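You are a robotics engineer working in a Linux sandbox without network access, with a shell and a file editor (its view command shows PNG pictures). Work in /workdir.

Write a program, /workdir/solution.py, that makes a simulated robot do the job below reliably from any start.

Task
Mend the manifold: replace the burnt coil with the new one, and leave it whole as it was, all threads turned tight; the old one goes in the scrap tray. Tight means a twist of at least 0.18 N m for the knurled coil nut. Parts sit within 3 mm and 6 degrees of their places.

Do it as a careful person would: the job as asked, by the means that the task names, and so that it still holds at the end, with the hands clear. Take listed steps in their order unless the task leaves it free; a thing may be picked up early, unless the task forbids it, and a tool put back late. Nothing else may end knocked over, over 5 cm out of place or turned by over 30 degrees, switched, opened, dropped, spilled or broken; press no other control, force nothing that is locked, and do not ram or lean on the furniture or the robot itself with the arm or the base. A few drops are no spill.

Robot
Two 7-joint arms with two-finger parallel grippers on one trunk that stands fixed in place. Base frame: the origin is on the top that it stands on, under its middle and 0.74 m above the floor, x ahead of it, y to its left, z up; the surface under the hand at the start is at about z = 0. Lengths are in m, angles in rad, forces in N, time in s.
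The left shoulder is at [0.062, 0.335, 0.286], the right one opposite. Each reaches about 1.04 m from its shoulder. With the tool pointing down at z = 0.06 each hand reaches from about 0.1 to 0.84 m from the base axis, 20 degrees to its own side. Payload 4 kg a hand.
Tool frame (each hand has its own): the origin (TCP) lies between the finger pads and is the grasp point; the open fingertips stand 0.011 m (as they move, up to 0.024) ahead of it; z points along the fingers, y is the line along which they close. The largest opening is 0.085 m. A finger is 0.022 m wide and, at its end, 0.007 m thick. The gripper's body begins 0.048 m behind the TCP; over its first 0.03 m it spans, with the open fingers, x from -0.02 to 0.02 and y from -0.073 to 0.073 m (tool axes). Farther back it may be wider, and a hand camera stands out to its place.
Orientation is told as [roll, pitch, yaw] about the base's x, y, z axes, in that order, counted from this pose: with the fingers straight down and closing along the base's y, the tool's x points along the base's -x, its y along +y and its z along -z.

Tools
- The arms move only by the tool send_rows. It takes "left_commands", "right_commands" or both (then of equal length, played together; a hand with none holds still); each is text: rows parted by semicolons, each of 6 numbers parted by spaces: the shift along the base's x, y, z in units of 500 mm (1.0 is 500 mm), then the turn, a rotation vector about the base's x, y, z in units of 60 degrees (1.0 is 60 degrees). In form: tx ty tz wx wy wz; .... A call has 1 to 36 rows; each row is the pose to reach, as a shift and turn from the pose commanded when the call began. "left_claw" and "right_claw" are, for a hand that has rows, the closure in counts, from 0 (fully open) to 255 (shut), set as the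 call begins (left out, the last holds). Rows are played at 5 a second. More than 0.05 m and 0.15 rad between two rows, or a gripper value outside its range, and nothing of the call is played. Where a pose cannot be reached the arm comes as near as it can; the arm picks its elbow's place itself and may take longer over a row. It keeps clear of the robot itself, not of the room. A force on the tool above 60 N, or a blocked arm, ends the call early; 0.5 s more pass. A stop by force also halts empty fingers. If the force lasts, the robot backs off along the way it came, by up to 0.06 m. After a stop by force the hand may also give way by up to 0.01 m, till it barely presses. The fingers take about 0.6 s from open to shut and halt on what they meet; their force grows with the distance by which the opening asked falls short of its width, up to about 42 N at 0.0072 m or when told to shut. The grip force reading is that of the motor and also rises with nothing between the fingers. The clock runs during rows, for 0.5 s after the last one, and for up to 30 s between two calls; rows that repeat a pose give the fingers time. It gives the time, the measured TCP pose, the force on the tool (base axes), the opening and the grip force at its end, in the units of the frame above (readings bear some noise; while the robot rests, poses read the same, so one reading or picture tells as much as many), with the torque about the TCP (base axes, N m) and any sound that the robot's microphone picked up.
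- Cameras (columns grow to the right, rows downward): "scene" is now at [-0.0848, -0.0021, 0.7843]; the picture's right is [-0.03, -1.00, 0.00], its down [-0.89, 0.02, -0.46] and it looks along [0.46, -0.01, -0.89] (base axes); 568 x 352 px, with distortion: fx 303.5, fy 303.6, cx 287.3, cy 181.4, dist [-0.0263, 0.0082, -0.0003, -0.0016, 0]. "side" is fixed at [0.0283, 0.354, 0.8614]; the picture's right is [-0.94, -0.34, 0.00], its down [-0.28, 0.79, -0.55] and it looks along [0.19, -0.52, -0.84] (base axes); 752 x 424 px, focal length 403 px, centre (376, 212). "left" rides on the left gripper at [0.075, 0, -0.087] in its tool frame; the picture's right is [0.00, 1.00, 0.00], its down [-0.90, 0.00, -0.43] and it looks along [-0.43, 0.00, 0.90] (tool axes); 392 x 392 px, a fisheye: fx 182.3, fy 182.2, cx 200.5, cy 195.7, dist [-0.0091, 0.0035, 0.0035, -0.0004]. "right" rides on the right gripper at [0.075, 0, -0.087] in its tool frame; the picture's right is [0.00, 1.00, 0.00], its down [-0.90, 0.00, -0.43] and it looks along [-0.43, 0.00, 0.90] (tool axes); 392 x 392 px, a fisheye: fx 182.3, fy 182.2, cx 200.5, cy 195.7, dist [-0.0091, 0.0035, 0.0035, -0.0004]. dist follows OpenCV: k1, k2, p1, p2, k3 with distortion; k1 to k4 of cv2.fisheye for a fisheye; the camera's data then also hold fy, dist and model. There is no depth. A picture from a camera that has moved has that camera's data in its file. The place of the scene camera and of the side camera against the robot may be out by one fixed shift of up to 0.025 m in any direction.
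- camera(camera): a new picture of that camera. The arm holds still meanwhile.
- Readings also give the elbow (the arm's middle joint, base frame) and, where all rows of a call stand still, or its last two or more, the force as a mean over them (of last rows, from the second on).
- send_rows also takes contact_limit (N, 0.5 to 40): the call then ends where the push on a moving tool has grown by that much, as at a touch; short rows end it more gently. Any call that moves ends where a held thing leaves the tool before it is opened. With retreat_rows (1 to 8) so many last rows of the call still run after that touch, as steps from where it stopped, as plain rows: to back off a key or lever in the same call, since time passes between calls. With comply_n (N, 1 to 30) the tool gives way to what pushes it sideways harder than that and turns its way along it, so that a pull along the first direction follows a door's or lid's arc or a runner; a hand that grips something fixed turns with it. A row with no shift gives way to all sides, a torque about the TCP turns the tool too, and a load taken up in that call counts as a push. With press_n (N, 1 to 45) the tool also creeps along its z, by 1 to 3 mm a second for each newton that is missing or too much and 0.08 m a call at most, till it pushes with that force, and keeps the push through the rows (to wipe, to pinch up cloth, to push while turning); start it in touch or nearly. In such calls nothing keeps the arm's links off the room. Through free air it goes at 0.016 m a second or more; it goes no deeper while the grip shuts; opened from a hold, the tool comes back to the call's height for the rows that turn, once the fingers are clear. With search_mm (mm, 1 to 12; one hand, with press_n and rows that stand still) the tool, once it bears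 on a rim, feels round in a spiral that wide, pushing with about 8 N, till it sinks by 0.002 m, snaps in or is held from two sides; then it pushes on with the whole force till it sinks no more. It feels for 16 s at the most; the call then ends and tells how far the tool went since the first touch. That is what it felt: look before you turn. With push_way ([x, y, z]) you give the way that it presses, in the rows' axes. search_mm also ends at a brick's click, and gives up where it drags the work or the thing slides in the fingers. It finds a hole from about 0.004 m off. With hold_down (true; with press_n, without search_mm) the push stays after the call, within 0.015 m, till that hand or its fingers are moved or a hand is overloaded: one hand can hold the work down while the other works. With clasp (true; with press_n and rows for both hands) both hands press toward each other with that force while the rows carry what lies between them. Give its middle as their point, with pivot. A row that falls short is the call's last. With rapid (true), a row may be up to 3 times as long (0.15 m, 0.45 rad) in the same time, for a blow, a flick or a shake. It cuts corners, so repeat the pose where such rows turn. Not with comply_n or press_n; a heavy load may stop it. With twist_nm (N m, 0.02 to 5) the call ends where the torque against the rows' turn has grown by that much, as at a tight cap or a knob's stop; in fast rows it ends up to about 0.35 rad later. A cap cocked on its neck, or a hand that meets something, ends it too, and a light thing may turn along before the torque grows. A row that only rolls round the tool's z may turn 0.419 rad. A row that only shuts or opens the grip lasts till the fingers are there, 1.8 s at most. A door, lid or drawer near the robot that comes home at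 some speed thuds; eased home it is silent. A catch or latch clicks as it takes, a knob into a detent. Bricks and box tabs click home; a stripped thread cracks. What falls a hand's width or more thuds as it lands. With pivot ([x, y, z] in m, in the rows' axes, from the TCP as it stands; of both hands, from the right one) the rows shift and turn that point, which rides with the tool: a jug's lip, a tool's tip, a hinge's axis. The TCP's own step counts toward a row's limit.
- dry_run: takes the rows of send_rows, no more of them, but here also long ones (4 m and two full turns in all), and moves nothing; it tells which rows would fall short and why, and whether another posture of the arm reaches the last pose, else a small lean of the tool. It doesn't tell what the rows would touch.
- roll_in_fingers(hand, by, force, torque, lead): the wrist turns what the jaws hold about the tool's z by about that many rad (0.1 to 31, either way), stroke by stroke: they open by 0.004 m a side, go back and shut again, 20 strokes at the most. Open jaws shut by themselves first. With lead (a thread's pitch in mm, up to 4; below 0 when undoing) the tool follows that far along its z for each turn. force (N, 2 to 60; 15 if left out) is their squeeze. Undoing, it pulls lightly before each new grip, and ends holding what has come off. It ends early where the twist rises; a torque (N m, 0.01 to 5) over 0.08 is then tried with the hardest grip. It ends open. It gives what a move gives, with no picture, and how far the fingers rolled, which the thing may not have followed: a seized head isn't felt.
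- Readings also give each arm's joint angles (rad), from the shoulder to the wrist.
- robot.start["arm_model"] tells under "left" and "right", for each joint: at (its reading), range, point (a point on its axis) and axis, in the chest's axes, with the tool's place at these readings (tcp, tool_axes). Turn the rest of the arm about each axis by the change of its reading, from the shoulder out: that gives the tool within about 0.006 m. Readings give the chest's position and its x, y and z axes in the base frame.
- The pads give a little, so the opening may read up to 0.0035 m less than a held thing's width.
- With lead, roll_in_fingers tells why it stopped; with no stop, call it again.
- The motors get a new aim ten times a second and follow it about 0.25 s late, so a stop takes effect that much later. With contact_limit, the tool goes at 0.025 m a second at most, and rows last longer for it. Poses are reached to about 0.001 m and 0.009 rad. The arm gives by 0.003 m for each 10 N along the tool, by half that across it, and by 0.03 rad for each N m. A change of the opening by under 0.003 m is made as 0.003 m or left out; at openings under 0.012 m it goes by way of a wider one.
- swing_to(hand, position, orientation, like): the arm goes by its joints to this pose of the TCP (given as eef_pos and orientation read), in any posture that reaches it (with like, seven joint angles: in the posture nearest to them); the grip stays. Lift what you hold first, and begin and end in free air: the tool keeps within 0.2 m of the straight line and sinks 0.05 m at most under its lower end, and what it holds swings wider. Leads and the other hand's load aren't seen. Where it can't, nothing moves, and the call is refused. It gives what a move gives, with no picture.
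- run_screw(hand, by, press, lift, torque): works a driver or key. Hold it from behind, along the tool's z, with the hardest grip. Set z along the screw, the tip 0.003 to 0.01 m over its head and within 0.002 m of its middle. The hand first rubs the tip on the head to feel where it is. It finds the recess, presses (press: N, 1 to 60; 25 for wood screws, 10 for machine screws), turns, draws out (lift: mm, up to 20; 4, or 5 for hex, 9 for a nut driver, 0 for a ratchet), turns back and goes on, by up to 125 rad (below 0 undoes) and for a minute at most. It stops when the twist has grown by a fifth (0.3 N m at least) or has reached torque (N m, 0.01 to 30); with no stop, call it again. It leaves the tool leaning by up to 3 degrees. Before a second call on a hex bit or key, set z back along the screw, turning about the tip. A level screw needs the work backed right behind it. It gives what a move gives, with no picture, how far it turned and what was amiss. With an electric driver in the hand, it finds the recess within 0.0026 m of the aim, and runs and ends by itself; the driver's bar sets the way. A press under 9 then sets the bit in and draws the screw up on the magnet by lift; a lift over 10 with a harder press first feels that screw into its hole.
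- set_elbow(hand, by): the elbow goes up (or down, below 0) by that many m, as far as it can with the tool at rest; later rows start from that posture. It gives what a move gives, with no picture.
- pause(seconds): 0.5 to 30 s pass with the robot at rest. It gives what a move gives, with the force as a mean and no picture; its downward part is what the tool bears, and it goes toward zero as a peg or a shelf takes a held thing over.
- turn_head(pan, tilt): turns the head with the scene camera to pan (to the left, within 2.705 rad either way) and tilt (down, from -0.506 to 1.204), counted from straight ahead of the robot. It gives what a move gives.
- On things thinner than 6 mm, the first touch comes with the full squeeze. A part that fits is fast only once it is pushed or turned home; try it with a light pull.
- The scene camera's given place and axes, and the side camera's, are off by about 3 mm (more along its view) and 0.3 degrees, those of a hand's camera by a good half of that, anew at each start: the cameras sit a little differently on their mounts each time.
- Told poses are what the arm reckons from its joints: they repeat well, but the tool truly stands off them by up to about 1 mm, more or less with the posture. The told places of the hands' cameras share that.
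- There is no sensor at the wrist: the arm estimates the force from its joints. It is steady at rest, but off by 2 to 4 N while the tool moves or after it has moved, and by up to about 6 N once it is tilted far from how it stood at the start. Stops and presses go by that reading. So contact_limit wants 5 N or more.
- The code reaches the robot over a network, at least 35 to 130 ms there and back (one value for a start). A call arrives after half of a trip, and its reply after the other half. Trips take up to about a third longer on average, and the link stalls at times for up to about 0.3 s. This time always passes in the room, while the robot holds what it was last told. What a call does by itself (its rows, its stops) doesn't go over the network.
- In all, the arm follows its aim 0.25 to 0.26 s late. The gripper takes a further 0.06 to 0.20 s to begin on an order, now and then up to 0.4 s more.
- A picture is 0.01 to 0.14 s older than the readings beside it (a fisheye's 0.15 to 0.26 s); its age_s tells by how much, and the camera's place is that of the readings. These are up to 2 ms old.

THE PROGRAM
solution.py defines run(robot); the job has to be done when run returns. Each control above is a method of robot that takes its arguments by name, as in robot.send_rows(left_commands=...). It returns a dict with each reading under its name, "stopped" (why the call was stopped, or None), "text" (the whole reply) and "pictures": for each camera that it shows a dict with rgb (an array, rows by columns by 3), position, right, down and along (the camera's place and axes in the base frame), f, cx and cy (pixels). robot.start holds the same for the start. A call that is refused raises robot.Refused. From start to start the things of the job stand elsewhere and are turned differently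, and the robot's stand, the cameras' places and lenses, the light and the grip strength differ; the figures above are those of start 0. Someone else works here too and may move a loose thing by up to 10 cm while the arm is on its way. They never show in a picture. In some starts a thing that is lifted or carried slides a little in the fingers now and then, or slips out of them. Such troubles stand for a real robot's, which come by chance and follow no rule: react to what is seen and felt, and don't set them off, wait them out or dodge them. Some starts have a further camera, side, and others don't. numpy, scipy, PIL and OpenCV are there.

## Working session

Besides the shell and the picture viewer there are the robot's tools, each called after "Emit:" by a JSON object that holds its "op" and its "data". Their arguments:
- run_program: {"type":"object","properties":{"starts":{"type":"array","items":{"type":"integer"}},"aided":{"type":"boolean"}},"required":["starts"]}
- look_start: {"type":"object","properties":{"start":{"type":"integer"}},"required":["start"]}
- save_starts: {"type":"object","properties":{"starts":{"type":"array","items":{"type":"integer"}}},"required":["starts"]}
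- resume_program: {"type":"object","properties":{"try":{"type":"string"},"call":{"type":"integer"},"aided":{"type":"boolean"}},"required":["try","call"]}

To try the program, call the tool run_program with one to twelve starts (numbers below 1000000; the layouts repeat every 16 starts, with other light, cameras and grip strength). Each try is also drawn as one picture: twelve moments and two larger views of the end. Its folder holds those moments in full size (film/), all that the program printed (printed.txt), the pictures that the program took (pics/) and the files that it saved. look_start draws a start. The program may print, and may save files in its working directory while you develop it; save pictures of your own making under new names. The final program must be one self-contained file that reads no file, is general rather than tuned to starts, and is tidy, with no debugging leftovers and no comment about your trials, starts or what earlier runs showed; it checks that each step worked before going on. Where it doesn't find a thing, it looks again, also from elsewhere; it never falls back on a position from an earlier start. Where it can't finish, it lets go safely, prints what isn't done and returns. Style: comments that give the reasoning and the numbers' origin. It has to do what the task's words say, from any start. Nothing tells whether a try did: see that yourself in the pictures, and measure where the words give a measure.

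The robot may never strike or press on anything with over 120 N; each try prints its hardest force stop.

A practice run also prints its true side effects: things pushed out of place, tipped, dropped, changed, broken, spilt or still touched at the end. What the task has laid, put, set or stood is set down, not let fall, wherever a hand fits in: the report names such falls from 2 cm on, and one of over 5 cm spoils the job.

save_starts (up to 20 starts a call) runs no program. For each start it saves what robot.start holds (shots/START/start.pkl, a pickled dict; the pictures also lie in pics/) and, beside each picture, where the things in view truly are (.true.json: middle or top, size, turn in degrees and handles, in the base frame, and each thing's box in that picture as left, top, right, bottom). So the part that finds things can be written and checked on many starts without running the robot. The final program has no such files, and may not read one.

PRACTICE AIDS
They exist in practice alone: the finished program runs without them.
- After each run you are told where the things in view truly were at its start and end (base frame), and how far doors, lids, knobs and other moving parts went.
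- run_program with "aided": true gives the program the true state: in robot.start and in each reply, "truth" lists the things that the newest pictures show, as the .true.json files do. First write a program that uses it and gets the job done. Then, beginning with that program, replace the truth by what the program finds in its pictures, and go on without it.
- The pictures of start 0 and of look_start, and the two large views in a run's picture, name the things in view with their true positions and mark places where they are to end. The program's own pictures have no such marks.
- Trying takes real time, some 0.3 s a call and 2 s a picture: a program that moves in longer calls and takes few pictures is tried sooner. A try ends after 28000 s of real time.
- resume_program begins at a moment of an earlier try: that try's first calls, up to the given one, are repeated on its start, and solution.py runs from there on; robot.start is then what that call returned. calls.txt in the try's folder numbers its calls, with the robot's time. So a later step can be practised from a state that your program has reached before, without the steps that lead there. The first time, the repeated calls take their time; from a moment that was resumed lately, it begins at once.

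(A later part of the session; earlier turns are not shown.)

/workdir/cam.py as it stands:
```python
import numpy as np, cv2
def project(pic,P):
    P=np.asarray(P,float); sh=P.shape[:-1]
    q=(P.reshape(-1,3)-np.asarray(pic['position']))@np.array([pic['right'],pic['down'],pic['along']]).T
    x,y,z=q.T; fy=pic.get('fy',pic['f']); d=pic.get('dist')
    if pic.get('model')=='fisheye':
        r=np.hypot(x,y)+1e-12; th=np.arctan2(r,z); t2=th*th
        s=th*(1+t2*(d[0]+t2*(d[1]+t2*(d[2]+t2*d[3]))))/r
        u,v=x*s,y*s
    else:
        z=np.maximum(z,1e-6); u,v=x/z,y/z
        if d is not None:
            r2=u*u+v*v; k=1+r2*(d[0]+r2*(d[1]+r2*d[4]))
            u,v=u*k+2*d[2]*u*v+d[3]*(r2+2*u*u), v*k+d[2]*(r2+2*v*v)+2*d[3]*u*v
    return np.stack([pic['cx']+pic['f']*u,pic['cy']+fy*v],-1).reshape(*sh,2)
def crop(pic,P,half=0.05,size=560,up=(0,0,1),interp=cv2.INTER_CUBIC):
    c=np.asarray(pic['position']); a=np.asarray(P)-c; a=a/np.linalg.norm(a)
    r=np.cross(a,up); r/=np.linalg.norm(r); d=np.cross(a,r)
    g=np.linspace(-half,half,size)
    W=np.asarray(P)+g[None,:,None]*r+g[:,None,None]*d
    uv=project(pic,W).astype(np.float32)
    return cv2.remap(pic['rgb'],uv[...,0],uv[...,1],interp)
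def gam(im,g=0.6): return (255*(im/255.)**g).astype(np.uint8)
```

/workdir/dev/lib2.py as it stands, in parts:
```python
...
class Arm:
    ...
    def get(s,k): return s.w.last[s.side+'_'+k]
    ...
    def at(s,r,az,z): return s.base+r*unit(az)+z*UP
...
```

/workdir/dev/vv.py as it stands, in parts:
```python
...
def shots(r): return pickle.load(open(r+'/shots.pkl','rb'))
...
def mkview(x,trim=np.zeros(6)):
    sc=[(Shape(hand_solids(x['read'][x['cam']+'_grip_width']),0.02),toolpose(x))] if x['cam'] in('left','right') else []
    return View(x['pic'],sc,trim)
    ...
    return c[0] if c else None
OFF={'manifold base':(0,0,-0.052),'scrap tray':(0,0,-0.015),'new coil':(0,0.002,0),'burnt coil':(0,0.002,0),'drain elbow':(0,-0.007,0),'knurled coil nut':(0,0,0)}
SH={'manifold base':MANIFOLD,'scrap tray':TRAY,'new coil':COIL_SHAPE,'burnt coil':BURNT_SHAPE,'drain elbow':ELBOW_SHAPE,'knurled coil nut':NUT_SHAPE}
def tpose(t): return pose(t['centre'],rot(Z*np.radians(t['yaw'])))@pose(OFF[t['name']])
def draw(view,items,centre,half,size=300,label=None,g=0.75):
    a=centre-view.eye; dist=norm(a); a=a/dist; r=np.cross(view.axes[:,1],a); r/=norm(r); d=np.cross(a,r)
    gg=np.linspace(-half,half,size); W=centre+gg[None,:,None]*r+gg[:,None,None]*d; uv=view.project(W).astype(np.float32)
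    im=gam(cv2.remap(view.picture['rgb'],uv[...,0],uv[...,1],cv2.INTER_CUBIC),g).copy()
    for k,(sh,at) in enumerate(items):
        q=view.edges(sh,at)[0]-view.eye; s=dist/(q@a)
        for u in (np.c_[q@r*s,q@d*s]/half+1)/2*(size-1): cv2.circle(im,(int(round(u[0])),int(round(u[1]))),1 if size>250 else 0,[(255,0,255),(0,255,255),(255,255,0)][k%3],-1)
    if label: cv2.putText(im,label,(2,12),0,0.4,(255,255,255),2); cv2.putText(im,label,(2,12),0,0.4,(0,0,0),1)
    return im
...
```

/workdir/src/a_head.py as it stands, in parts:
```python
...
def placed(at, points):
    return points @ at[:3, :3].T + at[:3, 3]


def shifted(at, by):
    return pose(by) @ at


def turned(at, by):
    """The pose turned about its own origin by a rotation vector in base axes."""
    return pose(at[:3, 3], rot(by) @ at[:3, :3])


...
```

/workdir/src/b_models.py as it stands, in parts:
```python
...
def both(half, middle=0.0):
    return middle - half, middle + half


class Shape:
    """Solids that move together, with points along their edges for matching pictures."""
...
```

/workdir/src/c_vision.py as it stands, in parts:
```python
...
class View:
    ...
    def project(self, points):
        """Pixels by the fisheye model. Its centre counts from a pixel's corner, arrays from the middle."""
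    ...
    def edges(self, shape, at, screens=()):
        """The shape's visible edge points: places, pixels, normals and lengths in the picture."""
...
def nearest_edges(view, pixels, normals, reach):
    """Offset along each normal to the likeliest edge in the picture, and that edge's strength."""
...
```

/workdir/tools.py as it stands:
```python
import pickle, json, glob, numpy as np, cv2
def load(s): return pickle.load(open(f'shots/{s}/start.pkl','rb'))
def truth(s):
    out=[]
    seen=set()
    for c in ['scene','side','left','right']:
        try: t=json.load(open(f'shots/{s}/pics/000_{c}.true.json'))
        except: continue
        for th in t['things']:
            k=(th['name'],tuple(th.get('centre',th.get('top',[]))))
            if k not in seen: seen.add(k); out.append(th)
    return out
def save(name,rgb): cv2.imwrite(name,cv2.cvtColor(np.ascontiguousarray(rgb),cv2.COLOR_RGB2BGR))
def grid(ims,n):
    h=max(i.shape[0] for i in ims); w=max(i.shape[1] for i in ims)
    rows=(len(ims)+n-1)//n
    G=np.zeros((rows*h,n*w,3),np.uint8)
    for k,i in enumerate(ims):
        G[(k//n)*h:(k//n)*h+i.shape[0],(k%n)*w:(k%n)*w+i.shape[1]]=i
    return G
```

```bash
cd /workdir && cat dev/fit3.py; for r in 006 007 008 009 010 011; do echo == $r; cut -c1-330 runs/${r}_start0/printed.txt | tail -8; done
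```

```text
from vis0 import *
import vis0
D=dict(px=88,py=52,pz=5,bx=58,by=14,bz=37,wx=66,wy0=18,wy1=21,wz=52,sx=42,portz=22,portr=3.5,portx=76,fpr=3,fpy=32,fhr=7,fhy=20,
  cx=16.5,cy=12.5,ch=35,kx=15,ky=17,kz=1.5,qx=10,qy=21,qz0=17,qz1=31,nr=13,nz0=77,nz1=89.5,er=8,ez=93,ez1=112,sr=3.5,sz=107,sy=21.5,cz=42,lx0=-82,lx1=-2,ly0=-49,ly1=-35,
  tr=4.7,tz=77,thr=4,thz=88,pr=3.2,ptop=104,ou=0,ov=0)
def coil(D,x):
    z=D['cz']; h=D['ch']; kz=(z+D['kz'],z+h-D['kz'])
    return [box((x-D['cx'],x+D['cx']),(-D['cy'],D['cy']),(z,z+h),'metal'),box((x-D['kx'],x+D['kx']),(-D['ky'],-D['cy']),kz,'black'),box((x-D['kx'],x+D['kx']),(D['cy'],D['ky']),kz,'black'),
            box((x-D['qx'],x+D['qx']),(-D['qy'],-D['ky']),(z+D['qz0'],z+D['qz1']),'black')]
def man(D,parts):
    S=[box((-D['px'],D['px']),(-D['py'],D['py']),(0,D['pz']),'grey'),box((-D['bx'],D['bx']),(-D['by'],D['by']),(D['pz'],D['bz']),'brass'),
       box((-D['wx'],D['wx']),(D['wy0'],D['wy1']),(D['pz'],D['wz']),'grey'),rod((0,D['portz']),D['portr'],0,(-D['portx'],D['portx']),'brass',12),
       rod((D['portz'],0),D['fpr'],1,(-D['fpy'],0),'brass',12),rod((D['portz'],0),D['fhr'],1,(-D['fhy'],0),'brass',12),box((D['lx0'],D['lx1']),(D['ly0'],D['ly1']),(D['pz'],D['pz']+0.05),'white')]
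    for x,has in((D['sx'],('coil','nut','elbow')),(-D['sx'],parts)):
        S+=[rod((x,0),D['tr'],2,(D['cz'],D['tz']),'s',12),rod((x,0),D['thr'],2,(D['tz'],D['thz']),'s',12),rod((x,0),D['pr'],2,(D['thz'],D['ptop']),'s',12)]
        if 'coil' in has: S+=coil(D,x)
        if 'nut' in has: S+=[rod((x,0),D['nr'],2,(D['nz0'],D['nz1']),'white',24)]
        if 'elbow' in has: S+=[rod((x,0),D['er'],2,(D['ez'],D['ez1']),'green'),rod((D['sz'],x),D['sr'],1,(0,D['sy']),'green',12)]
    return S
D.update({'py': 52, 'pz': 8, 'bx': 64, 'by': 13.5, 'bz': 34, 'wx': 66, 'wy0': 17.6, 'wy1': 21, 'wz': 52.0, 'portz': 22, 'portr': 3.6, 'portx': 80, 'fpr': 3, 'fpy': 31.5, 'fhr': 8, 'fhy': 20, 'cx': 16.4, 'cy': 12, 'ch': 34.6, 'kx': 14.6, 'ky': 16.7, 'kz': 1.75, 'qx': 9.6, 'qy': 21, 'qz0': 18.5, 'qz1': 30, 'nr': 13, 'nz0': 77, 'nz1': 88.5, 'er': 7.9, 'ez': 93, 'ez1': 111, 'sr': 3.5, 'sz': 107, 'sy': 21.4, 'cz': 41.5, 'lx0': -82, 'lx1': -2.7, 'ly0': -49, 'ly1': -35, 'tr': 4.7, 'tz': 76, 'thr': 4, 'thz': 87, 'pr': 2.9, 'ptop': 103})
ST={'V full':('coil','nut','elbow'),'V noelbow':('coil','nut'),'V nonut':('coil',),'V bare':()}
keys=[k for k in D if k not in('ou','ov')]
D0=dict(D); runs=sorted(glob.glob('runs/020_*')); data=[]
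for r in runs:
    A=pickle.load(open(r+'/shots.pkl','rb')); groups=[]
    for tag in ST:
        S=[x for x in A if x['tag']==tag]
        if not S: continue
        c,y=tpose(S[0],'manifold base'); groups.append(dict(tag=tag,S=S,G=[grads(x['pic']) for x in S],q=np.r_[c[0],c[1],0,y],q0=np.r_[c[0],c[1],0,y]))
    data.append(dict(run=r,groups=groups,cam=np.zeros(6)))
def pc(x,cam): p=corrected(x['pic'],cam); return {**p,'cx':p['cx']+D['ou'],'cy':p['cy']+D['ov']}
for it,sig in enumerate([2.5,2,2,1.5,1.5,1.5,1.2,1.2,1.2,1,1,1,1,1,1,1,1,1]):
    free=it>=4; M={}
    for tag,parts in ST.items():
        solids=man(D,parts); E,counts=edges(solids,step=0.002)
        M[tag]=(solids,E,np.array([(edges(man({**D,k:D[k]+0.01},parts),counts)[0]['p']-E['p'])/0.01 for k in keys]))
    nk=len(keys)+2; N=nk+sum(6+4*len(d['groups']) for d in data); H=np.zeros((N,N)); g=np.zeros(N); res=[]; at=nk; per=[]
    for d in data:
        ci=at+np.arange(6); at+=6; d['ci']=ci
        for gr in d['groups']:
            gi=at+np.arange(4); at+=4; gr['gi']=gi; q=gr['q']; R=rot(UP*q[3]); solids,E,dE=M[gr['tag']]; idx=np.r_[np.arange(nk),ci,gi]
            for x,G in zip(gr['S'],gr['G']):
                pic=pc(x,d['cam']); i,uv,n,dens=active(x,pic,solids,E,q[:3],R); off,st=measure(G,uv,n,sig)
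                W=E['p'][i]@R.T+q[:3]; gg=np.array([((project(pic,W+1e-6*e)-uv)*n).sum(1)/1e-6 for e in np.eye(3)]).T
                A=np.array([pic['right'],pic['down'],pic['along']]).T
                J=np.c_[np.einsum('kij,ij->ik',dE[:,i],gg@R),n,-gg@A,-np.cross(W-pic['position'],gg)@A,gg,np.cross(W-q[:3],gg)[:,2]]
                w=np.minimum(dens,2)*st**2/(st**2+15**2)/(1+(off/(0.5*sig))**2)**2/4
                H[np.ix_(idx,idx)]+=J.T@(w[:,None]*J); g[idx]+=J.T@(w*off); res.append(off[st>15])
                Jp=J[:,[-4,-3]]; per.append(np.linalg.solve(Jp.T@(w[:,None]*Jp),Jp.T@(w*off)))
            pr=1/np.array([1e-3,1e-3,0.3e-3,0.01])**2; H[gi,gi]+=pr; g[gi]+=pr*(gr['q0']-q)
        pr=1/np.array([1.5e-3]*3+[0.003]*3)**2; H[ci,ci]+=pr; g[ci]-=pr*d['cam']
    k=np.arange(nk); H[k,k]+=np.r_[np.full(nk-2,3 if free else 1e9),0.1,0.1]
    for name in ('sx','px','portr','ly0'): j=keys.index(name); H[j,j]+=1e4; g[j]+=1e4*(D0[name]-D[name])
    s=np.linalg.solve(H,g)*(1.7 if it>2 else 1)
    for k,v in zip(keys+['ou','ov'],s): D[k]+=v
    for d in data:
        d['cam']+=s[d['ci']]
        for gr in d['groups']: gr['q']=gr['q']+s[gr['gi']]
    print(it,sig,'median |r| %.3f'%np.median(np.abs(np.concatenate(res))),'per-picture step rms mm',(np.std(per,0)*1e3).round(2))
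print({k:round(float(v),2) for k,v in D.items()})
for d in data: gr=d['groups'][0]; print(d['run'][5:],((gr['q'][:3]-gr['q0'][:3])*1e3).round(1),round(np.degrees(gr['q'][3]-gr['q0'][3]),2),(d['cam'][:3]*1e3).round(1),np.degrees(d['cam'][3:]).round(2))
pickle.dump((D,{d['run']:(d['cam'],{g['tag']:g['q'] for g in d['groups']}) for d in data}),open('dev/man3.pkl','wb'))
d=data[3]; ims=[]
for gr,k in ((0,1),(0,6),(3,1),(3,6)):
    gr=d['groups'][gr]; q=gr['q']; ims.append(overlay(pc(gr['S'][k],d['cam']),man(D,ST[gr['tag']]),q[:3],rot(UP*q[3]),q[:3]+UP*0.052,0.09,800))
save('v/a.png',grid(ims,2))
== 006
lift t 192.4 p [0.2319, -0.0465, 0.1431] o [-0.002, 0.009, 0.398] F [0.3, 0.2, -0.2] T [-0.11, -0.12, 0.15] w 0.0251 ff 19.5 q [0.38, 0.86, -1.295, 1.84, 0.899, 1.182, 0.761] 
[('manifo', [0.248, -0.085, 0.052], -67.0, 0), ('knurle', [0.232, -0.046, 0.125], -82.0, 1), ('knurle', [0.264, -0.124, 0.084], -67.0, 0)]
low t 195.5 p [0.2693, 0.0699, 0.0392] o [-0.002, 0.008, 0.397] F [-0.9, 1.9, 1.3] T [-0.36, -0.26, 0.12] w 0.0251 ff 19.2 q [0.138, 0.96, -1.164, 2.196, 1.215, 0.922, 0.663] 
touch t 197.7 p [0.2697, 0.0695, 0.0247] o [-0.002, 0.009, 0.398] F [1.7, 1.9, 0.2] T [-0.47, 0.12, 0.11] w 0.0251 ff 18.8 q [0.159, 0.984, -1.124, 2.201, 1.262, 0.899, 0.63] stopped in row 8 (left hand): the force on the tool changed by as much as was asked; the commanded pose now lies on the row's line, as far along as the too
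at t 206.2 p [0.2327, -0.0458, 0.0839] o [0.001, 0.0, 0.401] F [-2.8, 0.9, 0.8] T [-0.22, -0.49, 0.19] w 0.0554 ff 0.1 q [0.438, 0.934, -1.18, 1.902, 1.012, 1.068, 0.679] taken
grip t 207.8 p [0.2326, -0.0463, 0.0836] o [0.002, 0.0, 0.409] F [0.0, 0.9, 1.5] T [-0.32, -0.12, 0.16] w 0.0333 ff 41.2 q [0.44, 0.934, -1.176, 1.902, 1.012, 1.066, 0.674] 
lift t 213.3 p [0.2325, -0.0461, 0.1538] o [0.002, -0.002, 0.409] F [-0.8, -0.5, 0.2] T [0.0, -0.29, 0.13] w 0.0333 ff 41.0 q [0.384, 0.836, -1.297, 1.822, 0.871, 1.204, 0.771] 
[('manifo', [0.248, -0.085, 0.052], -67.0, 0), ('burnt ', [0.23, -0.047, 0.13], -67.0, 0)]
== 007
ins (0, 0.002) 0 t 293.5 p [0.2333, -0.0453, 0.0939] o [0.002, 0.003, 0.405] F [-1.8, 1.3, -0.2] T [-0.27, -0.33, 0.2] w 0.0327 ff 41.1 q [0.445, 0.878, -1.138, 1.895, 0.942, 1.035, 0.735] stopped in row 22 (left hand): the force on the tool changed by as much as was asked; the commanded pose now lies on the row's line, as far a
[('manifo', [0.248, -0.085, 0.052], -67.0, 0), ('burnt ', [0.23, -0.047, 0.07], -67.0, 0)]
ins (0, 0) 0.05 t 303.9 p [0.2322, -0.0459, 0.0839] o [0.004, 0.003, 0.461] F [-1.4, 2.4, 1.9] T [-0.36, -0.24, 0.14] w 0.0327 ff 41.1 q [0.464, 0.878, -1.098, 1.904, 0.946, 0.998, 0.677] stopped in row 25 (left hand): the force on the tool changed by as much as was asked; the commanded pose now lies on the row's line, as far al
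[('manifo', [0.248, -0.085, 0.052], -67.0, 0), ('burnt ', [0.229, -0.047, 0.06], -64.0, 0)]
ins (0, 0) 0.1 t 314.2 p [0.2326, -0.0463, 0.094] o [0.004, 0.004, 0.511] F [0.6, 1.1, 0.7] T [-0.11, 0.02, 0.31] w 0.0327 ff 41.5 q [0.464, 0.852, -1.094, 1.892, 0.908, 1.005, 0.656] stopped in row 23 (left hand): the force on the tool changed by as much as was asked; the commanded pose now lies on the row's line, as far along 
[('manifo', [0.248, -0.085, 0.052], -67.0, 0), ('burnt ', [0.23, -0.048, 0.07], -61.0, 0)]
ins (0.003, 0) 0 t 321.7 p [0.2335, -0.0485, 0.1279] o [0.012, 0.0, 0.405] F [-0.8, 1.5, 1.0] T [-0.04, -0.21, 0.22] w 0.0327 ff 40.4 q [0.436, 0.824, -1.171, 1.838, 0.852, 1.108, 0.803] stopped in row 10 (left hand): the force on the tool changed by as much as was asked; the commanded pose now lies on the row's line, as far alo
[('manifo', [0.248, -0.085, 0.052], -67.0, 0), ('burnt ', [0.23, -0.049, 0.104], -67.0, 1)]
== 008
turned t 255.4 p [0.2316, -0.0461, 0.1082] o [0.002, -0.002, 0.33] F [-2.2, 1.6, 3.7] T [-0.13, -0.2, 0.23] w 0.0251 ff 40.6 q [1.246, 0.51, 0.148, 1.911, -0.105, 0.73, 1.772] 
[('knurle', [0.232, -0.046, 0.09], 94.0, 0), ('knurle', [0.264, -0.124, 0.084], -67.0, 0)]
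back t 262.4 p [0.2331, -0.0456, 0.1068] o [-0.002, 0.002, -2.803] F [-0.7, 3.1, 0.8] T [-0.13, -0.05, 0.08] w 0.0251 ff 3.9 q [1.89, 0.806, 1.211, 1.936, -0.88, 1.065, -0.625] 
turned t 267.6 p [0.2303, -0.0463, 0.1053] o [-0.006, 0.007, 0.331] F [-5.9, 2.7, 2.9] T [-0.49, -0.16, 0.15] w 0.0251 ff 40.4 q [1.306, 0.515, 0.234, 1.923, -0.185, 0.719, 1.848] 
[('knurle', [0.232, -0.046, 0.089], -85.0, 0), ('knurle', [0.264, -0.124, 0.084], -67.0, 0)]
back t 275.0 p [0.2349, -0.0448, 0.104] o [0.0, -0.005, -2.808] F [-0.1, 3.9, 0.1] T [-0.31, 0.09, 0.23] w 0.0251 ff 2.6 q [1.873, 0.801, 1.192, 1.939, -0.881, 1.054, -0.613] 
pulled t 277.1 p [0.2345, -0.0449, 0.1054] o [0.0, -0.007, -2.81] F [-2.4, 4.3, 0.9] T [-0.27, -0.13, 0.22] w 0.0251 ff 40.2 q [1.873, 0.798, 1.192, 1.937, -0.878, 1.056, -0.613] 
relaxed t 277.8 p [0.2345, -0.0449, 0.1053] o [-0.002, -0.007, -2.81] F [-3.1, 6.1, 3.7] T [-0.25, -0.14, 0.23] w 0.0251 ff 40.5 q [1.871, 0.798, 1.19, 1.936, -0.876, 1.058, -0.614] 
== 009
 t 282.4 p [0.2321, -0.0457, 0.1081] o [0.003, 0.002, -2.81] F [0.2, 1.2, 0.8] T [-0.24, -0.03, 0.25] w 0.036 ff 0.1 q [1.89, 0.792, 1.201, 1.939, -0.869, 1.052, -0.628] 
roll t 353.9 p [0.2315, -0.0461, 0.1046] o [0.009, -0.001, -1.768] F [-1.1, 0.9, 0.4] T [-0.27, -0.35, 0.13] w 0.038 ff 0.2 q [0.438, 0.866, -1.169, 1.892, 0.941, 1.063, 2.896] fingers rolled: 17.82 | strokes: 6
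[('manifo', [0.248, -0.085, 0.052], -68.0, 0), ('knurle', [0.232, -0.046, 0.086], -26.0, 0), ('knurle', [0.264, -0.124, 0.084], -67.0, 0), ('burnt ', [0.23, -0.047, 0.06], -67.0, 0)]
roll t 418.6 p [0.2316, -0.0456, 0.1021] o [-0.01, -0.01, 0.852] F [0.1, 2.8, -1.4] T [-0.54, 0.11, 0.06] w 0.038 ff 0.0 q [0.763, 0.593, -0.557, 1.906, 0.464, 0.766, 0.705] fingers rolled: 10.559 | strokes: 6 | stopped: the twist at the wrist rose to the torque asked for
[('manifo', [0.248, -0.085, 0.052], -68.0, 0), ('knurle', [0.232, -0.046, 0.083], 63.0, 0), ('knurle', [0.264, -0.123, 0.084], -67.0, 0), ('burnt ', [0.23, -0.047, 0.06], -67.0, 0)]
== 010
12 1.611 [-0.2, -0.4, 0.54] [-3.9, -2.2, 2.2] 0.0257  [([0.248, -0.085, 0.052], -68.0), ([0.232, -0.046, 0.083], 54.0), ([0.264, -0.123, 0.084], -67.0), ([0.23, -0.047, 0.06], -68.0)]
13 1.461 [-0.04, 0.39, 0.48] [-0.8, -1.3, -2.5] 0.0261  [([0.248, -0.085, 0.052], -68.0), ([0.232, -0.046, 0.083], 53.0), ([0.264, -0.123, 0.084], -68.0), ([0.23, -0.047, 0.06], -68.0)]
14 1.309 [-0.33, -0.07, 0.29] [-4.1, 0.9, 0.0] 0.0257  [([0.248, -0.085, 0.052], -68.0), ([0.232, -0.046, 0.083], 53.0), ([0.264, -0.123, 0.084], -68.0), ([0.23, -0.047, 0.06], -68.0)]
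15 1.164 [-0.27, 0.02, 0.53] [-2.8, 0.7, -0.6] 0.0251  [([0.248, -0.085, 0.052], -68.0), ([0.232, -0.046, 0.083], 52.0), ([0.264, -0.123, 0.084], -68.0), ([0.23, -0.047, 0.06], -68.0)]
16 1.016 [-0.4, -0.07, 0.49] [-2.7, 1.7, 0.3] 0.0257  [([0.248, -0.085, 0.052], -68.0), ([0.232, -0.046, 0.083], 49.0), ([0.264, -0.123, 0.084], -68.0), ([0.23, -0.047, 0.06], -68.0)]
17 0.862 [-0.09, -0.16, 0.48] [-1.6, 2.1, 1.4] 0.0261  [([0.248, -0.085, 0.052], -68.0), ([0.232, -0.046, 0.083], 49.0), ([0.264, -0.123, 0.084], -68.0), ([0.23, -0.047, 0.06], -68.0)]
18 0.707 [-0.23, -0.37, 0.33] [-0.5, 0.8, 1.5] 0.0257  [([0.248, -0.085, 0.052], -68.0), ([0.232, -0.046, 0.083], 49.0), ([0.264, -0.123, 0.084], -68.0), ([0.23, -0.047, 0.06], -69.0)]
19 0.566 [-0.45, -0.27, 0.49] [-0.9, 2.0, 0.9] 0.0251  [([0.248, -0.085, 0.052], -68.0), ([0.232, -0.046, 0.083], 48.0), ([0.264, -0.123, 0.084], -68.0), ([0.23, -0.047, 0.06], -69.0)]
== 011
[('drain ', [0.237, -0.044, 0.112], -68.0, 0), ('drain ', [0.27, -0.121, 0.103], -68.0, 0)]
pull t 506.6 p [0.231, -0.0464, 0.153] o [0.003, 0.0, 0.393] F [-0.4, 2.3, 0.0] T [-0.39, -0.14, 0.15] w 0.0158 ff 41.6 q [0.473, 0.679, -1.045, 1.824, 0.675, 1.051, 0.965] 
over (-0.0015, 0) t 508.2 p [0.2318, -0.0444, 0.136] o [-0.007, -0.003, 0.391] F [0.4, 0.9, 0.8] T [-0.28, -0.01, 0.07] w 0.0158 ff 41.7 q [0.483, 0.693, -1.018, 1.864, 0.712, 0.993, 0.935] 
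ins t 510.5 p [0.232, -0.0452, 0.122] o [-0.007, -0.003, 0.391] F [0.6, -0.7, -1.8] T [-0.17, -0.2, 0.15] w 0.0158 ff 41.9 q [0.501, 0.714, -0.991, 1.88, 0.738, 0.96, 0.915] stopped in row 8 (left hand): the force on the tool changed by as much as was asked; the commanded pose now lies on the row's line, as far along as the tool
[('drain ', [0.238, -0.043, 0.106], -68.0, 0), ('drain ', [0.27, -0.121, 0.103], -68.0, 0)]
push t 512.5 p [0.2319, -0.0458, 0.119] o [-0.009, -0.003, 0.391] F [0.3, -1.1, -0.9] T [-0.13, -0.23, 0.18] w 0.0158 ff 42.1 q [0.506, 0.717, -0.984, 1.883, 0.745, 0.951, 0.909] heard: snap | stopped in row 7 (left hand): the force on the tool changed by as much as was asked; the commanded pose now lies on the row's line, as fa
[('drain ', [0.238, -0.043, 0.103], -68.0, 0), ('drain ', [0.27, -0.121, 0.103], -68.0, 0)]
pull t 515.8 p [0.2322, -0.0443, 0.1446] o [-0.004, 0.0, 0.391] F [1.0, 1.2, 1.8] T [-0.28, 0.08, 0.2] w 0.0158 ff 42.0 q [0.475, 0.681, -1.028, 1.848, 0.689, 1.014, 0.958] heard: pop
```

```bash
cd /workdir && grep -n "V \|def views\|def tour" dev/p16.py | head -20; cat > dev/t_part.py <<'EOF'
from vv import *
TR=pickle.load(open('dev/trims.pkl','rb')); ims=[]
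for r in sorted(glob.glob('runs/020_*'))[:4]:
    S=shots(r)
    for tag,name in (('V coil','new coil'),):
        F=[x for x in S if x['tag']==tag]
        if not F: continue
        t=[t for t in F[0]['truth'] if t['name']==name and t['centre'][2]<0.05][0]; T=tpose(t)
        V=[mkview(x,TR[r]) for x in F]; at=fit(SH[name],T,V,np.array([3e-3]*3+[0,0,0.1]))
        print(r,len(F),((at-T)[:3,3]*1e3).round(1))
        ims+=[draw(v,[],at[:3,3],0.036,280,r[9:]) for v in V]
        if len(ims)<8: ims+=[draw(v,[(SH[name],at)],at[:3,3],0.036,280,r[9:]) for v in V]
save('v/a.png',grid(ims,7))
EOF
python3 dev/t_part.py
```

```text
111:    def views(s,a,c,tag,h,lag=False):
132:        s.goto(a,st+UP*0.2,Rw); s.views(a,st+UP*0.1,'V full',0.075,True)
137:        s.goto(a,st+UP*0.2,Rw); s.views(a,st+UP*0.1,'V noelbow',0.075)
150:        s.goto(a,st+UP*0.2,Rw); s.views(a,st+UP*0.1,'V nonut',0.075)
155:        s.goto(a,st+UP*0.2,Rw); s.views(a,st+UP*0.1,'V bare',0.075)
156:        s.goto(a,tray+UP*0.2,tool(yt)); s.views(a,tray+UP*0.03,'V tray',0.09)
157:        s.goto(a,pe+UP*0.2,tool(ye)); s.views(a,pe+UP*0.01,'V elbow',0.14)
158:        s.goto(a,pn+UP*0.2,tool(yn)); s.views(a,pn+UP*0.01,'V nut',0.14)
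160:        if b: s.goto(a,np.r_[c[:2],0.2],Rw); s.views(a,c,'V coil',0.13)Traceback (most recent call last):
  File "/workdir/dev/t_part.py", line 13, in <module>
    save('v/a.png',grid(ims,7))
                   ~~~~^^^^^^^
  File "/workdir/tools.py", line 15, in grid
    h=max(i.shape[0] for i in ims); w=max(i.shape[1] for i in ims)
ValueError: max() iterable argument is empty
```

```bash
cd /workdir && sed -n 105,165p dev/p16.py; python3 - <<'EOF'
import pickle,glob,collections
for r in sorted(glob.glob('/workdir/runs/020_*')):
    print(r[-8:],dict(collections.Counter(x['tag'] for x in pickle.load(open(r+'/shots.pkl','rb')) if x['tag'].startswith('V'))))
EOF
```

```text
                import re; n=int(re.search(r'row (\d+)',t).group(1))-3
            out.append(ys[n-1] if n>0 else y0)
        say('sweep',np.round(out,2)); return out
    def turn(s,a,p0,y0,p1,y1,rate=0.28,**kw):
        n=max(1,int(np.ceil(abs(y1-y0)/rate)))
        return a.play([(p0+(p1-p0)*t,tool(y0+(y1-y0)*t)) for t in np.arange(1,n+1)/n],**kw)
    def views(s,a,c,tag,h,lag=False):
        a.grip(0.085,1); az=a.polar(c)[1]
        for k,rel in enumerate(np.linspace(0.7,5.6,7)):
            y=az+rel
            for lean,d in ((0,h),(0.5,h+0.01)) if k%2 else ((0.5,h+0.01),(0,h)):
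                R=tool(y,unit(y+np.pi/2)*-lean); p=c-d*R[:,2]
                if lean and (p+R@np.array([0.09,0,-0.15]))[0]>0.36: continue
                if not a.can((p,R)): continue
                d_=a.go((p,R))
                if d_['stopped'] or 'out of reach' in d_['text']: say('!! view',tag,extra(d_)); a.go((a.p+UP*0.03,a.R)); continue
                if lag and not lean and k in (1,3): s.w.cam('left',tag+' early')
                s.w.call('pause',seconds=0.7); s.w.cam('left',tag)
        a.go((c+UP*0.16,tool(az+np.pi)))
    def run(s):
        w=s.w; L,Rr=s.L,s.R
        for a in(L,Rr): a.go((np.r_[a.p[:2],0.42],a.R))
        for a in(L,Rr): az=a.sign*1.6; a.swing(a.at(0.48,az,0.42),tool(az+np.pi))
        w.call('turn_head',pan=0.0,tilt=1.15); w.call('pause',seconds=0.7); pics=[w.cam('scene','survey'),w.cam('right','survey')]
        L.grip(0,1); L.swing(np.array([0.28,0,0.42]),tool(np.pi)); w.call('pause',seconds=0.7); pics.append(w.cam('left','survey'))
        s.room=cv2.distanceTransform(bare(pics[0])|bare(pics[2]),cv2.DIST_L2,5)*CELL
        a=L; st,psi=s.stem(); yw=psi; Rw=tool(yw)
        s.goto(a,st+UP*0.2,Rw); s.views(a,st+UP*0.1,'V full',0.075,True)
        st,psi=s.stem()
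        s.pick(a,st+UP*0.118,Rw,0.04,0.0158,'elbow',0.025)
        pe=s.spot([a],st,0); ye=s.yaw_at(a,pe+UP*0.025,[yw,yw+np.pi/2,yw-np.pi/2,yw+np.pi])
        ge=s.put(a,pe+UP*0.0246,tool(ye),0.04,'elbow'); a.go((a.p+UP*0.06,a.R))
        s.goto(a,st+UP*0.2,Rw); s.views(a,st+UP*0.1,'V noelbow',0.075)
        st,psi=s.stem(); p=st+UP*0.1025; a.grip(0.04,1)
        s.goto(a,p+UP*0.045,Rw); w.cam('left','nut before'); s.chk(a.go((p,Rw),contact_limit=10),'nut down'); s.fine(a,p,Rw)
        lo,hi=s.sweep(a,p); y=split(a.R)[0]; tot=0
        while True:
            s.chk(s.turn(a,p,y,p,lo,0.38),'back'); s.fine(a,p,tool(lo)); a.grip(0,2)
            p1=p+UP*(hi-lo)/2/np.pi*0.00125
            s.chk(s.turn(a,p,lo,p1,hi),'undo'); tot+=hi-lo; p=p1; y=hi; rep(a,'undone %.2f'%(tot/2/np.pi))
            if tot>6.7*2*np.pi: break
            a.grip(0.036,2)
        s.chk(a.go((a.aim[0]+UP*0.035,a.aim[1]),step=0.004,contact_limit=8),'nut lift'); rep(a,'nut lifted'); w.cam('left','nut lifted')
        pn=s.spot([a],st,0); yn=s.yaw_at(a,pn+UP*0.025,[yw,yw+np.pi/2,yw-np.pi/2,yw+np.pi])
        gn=s.put(a,pn+UP*0.0247,tool(yn),0.045,'nut')
        s.goto(a,st+UP*0.2,Rw); s.views(a,st+UP*0.1,'V nonut',0.075)
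        st,psi=s.stem()
        s.pick(a,st+UP*0.083,Rw,0.05,0.0333,'burnt',0.075)
        tray=s.tr('scrap tray')[0]; tray[2]=0
        yt=s.yaw_at(a,tray+UP*0.045,[yw,yw+np.pi/2,yw-np.pi/2,yw+np.pi]); s.put(a,tray+UP*0.045,tool(yt),0.045,'burnt')
        s.goto(a,st+UP*0.2,Rw); s.views(a,st+UP*0.1,'V bare',0.075)
        s.goto(a,tray+UP*0.2,tool(yt)); s.views(a,tray+UP*0.03,'V tray',0.09)
        s.goto(a,pe+UP*0.2,tool(ye)); s.views(a,pe+UP*0.01,'V elbow',0.14)
        s.goto(a,pn+UP*0.2,tool(yn)); s.views(a,pn+UP*0.01,'V nut',0.14)
        c,cy,tilt=s.tr('new coil'); b=L if L.polar(c)[0]>0.24 else None
        if b: s.goto(a,np.r_[c[:2],0.2],Rw); s.views(a,c,'V coil',0.13)
def run(robot):
    j=Job(robot)
    try: j.run()
    except (Fail,robot.Refused) as e:
        print('FAIL',e)
0_start1 {'V full': 11, 'V full early': 2, 'V noelbow': 11, 'V nonut': 11}
_start11 {'V full': 12, 'V full early': 2, 'V noelbow': 12, 'V nonut': 12}
_start13 {'V full': 11, 'V full early': 2, 'V noelbow': 11, 'V nonut': 11, 'V bare': 11, 'V tray': 10, 'V elbow': 11, 'V nut': 12}
_start15 {'V full': 14, 'V full early': 2, 'V noelbow': 14, 'V nonut': 14, 'V bare': 14, 'V tray': 9, 'V elbow': 11, 'V nut': 11}
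_start22 {'V full': 11, 'V full early': 2, 'V noelbow': 11, 'V nonut': 11, 'V bare': 11, 'V tray': 9, 'V elbow': 12, 'V nut': 11, 'V coil': 9}
_start31 {'V full': 14, 'V full early': 2, 'V noelbow': 14, 'V nonut': 14}
0_start6 {'V full': 11, 'V full early': 2, 'V noelbow': 11, 'V nonut': 11, 'V bare': 11, 'V tray': 9, 'V elbow': 12, 'V nut': 12, 'V coil': 9}
0_start8 {'V full': 12, 'V full early': 2, 'V noelbow': 12, 'V nonut': 12}
```

```bash
cd /workdir && sed -i "s/sorted(glob.glob('runs\/020_\*'))\[:4\]/sorted(glob.glob('runs\/020_*'))/; s/grid(ims,7)/grid(ims,9)/; s/0.036,280/0.036,220/g; s/len(ims)<8/True/" dev/t_part.py && sed -i 's/if size>250 else 0/if size>300 else 0/' dev/vv.py && python3 dev/t_part.py
```

```text
runs/020_start22 9 [ 0.5  0.3 -2.2]
runs/020_start6 9 [-0.  -1.2 -2.5]
```

View /workdir/v/a.png

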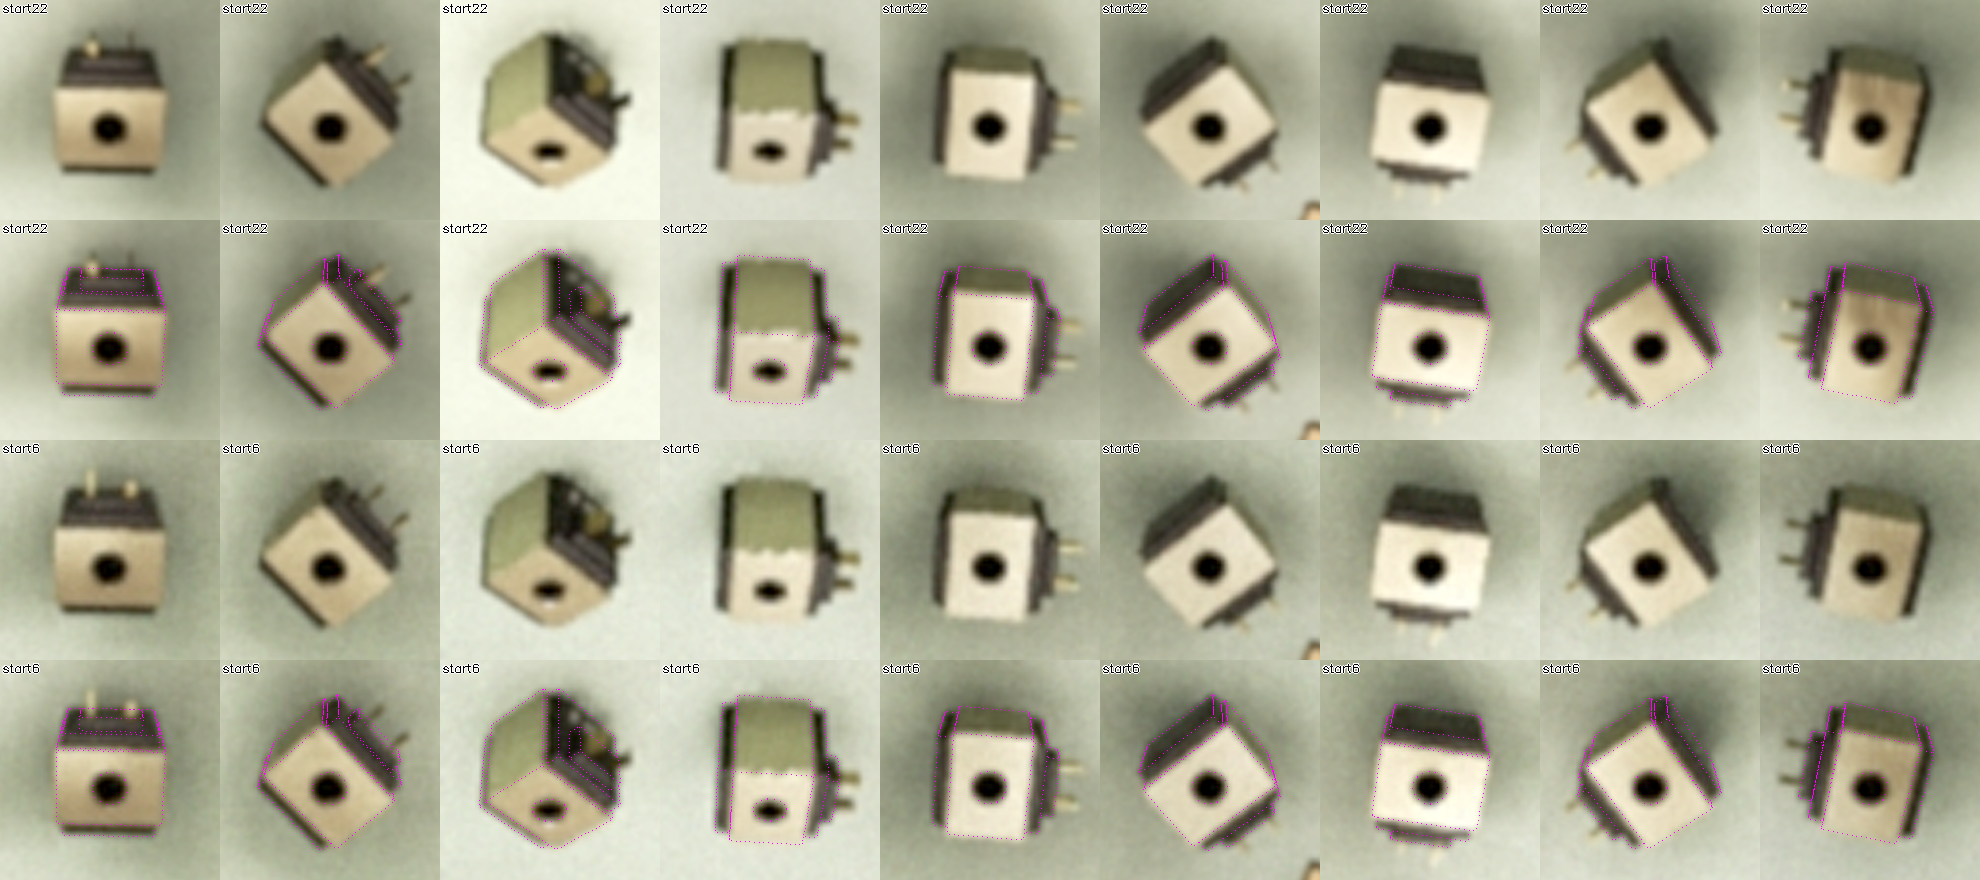

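```bash
cd /workdir && cat > dev/fit4.py <<'EOF'
from vv import *
TR=pickle.load(open('dev/trims.pkl','rb'))
def coil(D):
    h=D['h']; S=[box(both(D['x']),both(D['y']),(0,h),'steel'),box(both(D['qx']),(-D['qy'],-D['ky']),(D['q0'],D['q1']),'black')]
    for s in(-1,1): S+=[box(both(D['kx']),(s*D['y'],s*D['ky']),(D['k0'],D['k1']),'black'),box(both(0.5,s*D['px']),(-D['py'],-D['qy']),(D['p0'],D['p1']),'brass')]
    return S+[rod((0,0),D['r'],2,(h,h+0.1),'black')]
def nut(D): return [rod((0,0),D['R'],2,(0,D['h']),'white'),rod((0,0),D['r'],2,(D['h'],D['h']+0.1),'bore')]
def elbow(D): return [rod((0,0),D['R'],2,(0,D['h']),'green'),rod((D['sz'],0),D['sr'],1,(0,D['sy']),'green')]
def pts(solids,counts):
    return np.array([a+(b-a)*(k+0.5)/c for (a,b,*_),c in zip((e for s in solids for e in s.edges),counts) for k in range(c)])
CASES=[('V coil','new coil',coil,dict(h=34,x=16.4,y=12,qx=9.6,qy=21,ky=16.7,q0=18,q1=29,kx=14.6,k0=2,k1=32,px=6.5,py=28,p0=21,p1=26,r=5.3)),
 ('V nut','knurled coil nut',nut,dict(R=13,h=12,r=3.8)),('V elbow','drain elbow',elbow,dict(R=7.9,h=18,sz=14,sr=3.5,sy=21.4))]
ims=[]
for tag,name,f,D in CASES:
    G=[]
    for r in sorted(glob.glob('runs/020_*')):
        F=[x for x in shots(r) if x['tag']==tag]
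        if not F: continue
        t=[t for t in F[0]['truth'] if t['name']==name and t['centre'][2]<0.05][0]; T=tpose(t); print(t['centre'],t.get('size')); T[2,3]=0
        G.append([T,[mkview(x,TR[r]) for x in F]])
    keys=list(D); D0=dict(D)
    for it,reach in enumerate([2.5,2,2,1.5,1.5,1.2,1.2,1,1,1,1,1,1,1]):
        so=f(D); sh=Shape(so); counts=[round(norm(b-a)/1.5e-3) for s in so for a,b,*_ in s.edges]
        dP=np.array([(pts(f({**D,k:D[k]+0.01}),counts)-sh.points)/0.01 for k in keys]); n=len(keys); N=n+3*len(G); H=np.zeros((N,N)); g=np.zeros(N); res=[]
        from scipy.spatial import cKDTree; tree=cKDTree(sh.points)
        for j,(T,V) in enumerate(G):
            for v in V:
                P,px,nr,ln=v.edges(sh,T); i=tree.query(placed(inv(T),P))[1]; off,st=nearest_edges(v,px,nr,reach)
                rate=np.column_stack([((v.project(P+1e-6*a)-px)*nr).sum(1)/1e-6 for a in(X,Y,Z)])
                J=np.c_[np.einsum('kij,ij->ik',dP[:,i],rate@T[:3,:3]),rate[:,:2],np.cross(P-T[:3,3],rate)[:,2]]
                w=ln/2*st**2/(st**2+225)/(1+(off/reach)**2)**2; idx=np.r_[np.arange(n),n+3*j+np.arange(3)]
                H[np.ix_(idx,idx)]+=J.T@(w[:,None]*J); g[idx]+=J.T@(w*off); res.append(off[st>15])
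        H[np.arange(N),np.arange(N)]+=np.r_[np.full(n,1 if it>1 else 1e6),np.tile([1e4,1e4,1e2],len(G))]
        s=np.linalg.solve(H,g)*1.3
        for k,v in zip(keys,s): D[k]+=v
        for j,q in enumerate(G): d=s[n+3*j:]; q[0]=turned(shifted(q[0],[d[0],d[1],0]),Z*d[2])
    print(name,{k:round(float(v),2) for k,v in D.items()},'res %.2f'%np.median(abs(np.concatenate(res))))
    T,V=G[0]; ims+=[draw(v,[(sh,T)],T[:3,3]+Z*0.012,0.033,320) for v in V[:6]]
save('v/a.png',grid(ims,6))
EOF
python3 dev/fit4.py
```

```text
[0.238, 0.147, 0.018] [0.033, 0.038, 0.035]
[0.238, 0.147, 0.018] [0.033, 0.038, 0.035]
new coil {'h': 33.04, 'x': 16.68, 'y': 12.23, 'qx': 9.61, 'qy': 20.85, 'ky': 16.91, 'q0': 17.81, 'q1': 28.19, 'kx': 14.64, 'k0': 0.52, 'k1': 31.31, 'px': 5.58, 'py': 28.25, 'p0': 21.1, 'p1': 26.63, 'r': 5.05} res 0.29
[0.226, -0.053, 0.007] [0.026, 0.026, 0.013]
[0.22, -0.131, 0.007] [0.026, 0.026, 0.013]
[0.12, -0.142, 0.007] [0.026, 0.026, 0.013]
[0.139, -0.15, 0.007] [0.026, 0.026, 0.013]
knurled coil nut {'R': 12.49, 'h': 10.99, 'r': 3.51} res 0.27
[0.179, 0.007, 0.01] [0.016, 0.03, 0.02]
[0.27, -0.067, 0.01] [0.016, 0.03, 0.02]
[0.163, -0.069, 0.01] [0.016, 0.03, 0.02]
[0.163, -0.069, 0.01] [0.016, 0.03, 0.02]
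drain elbow {'R': 8.01, 'h': 16.58, 'sz': 12.99, 'sr': 3.64, 'sy': 21.78} res 0.28
```

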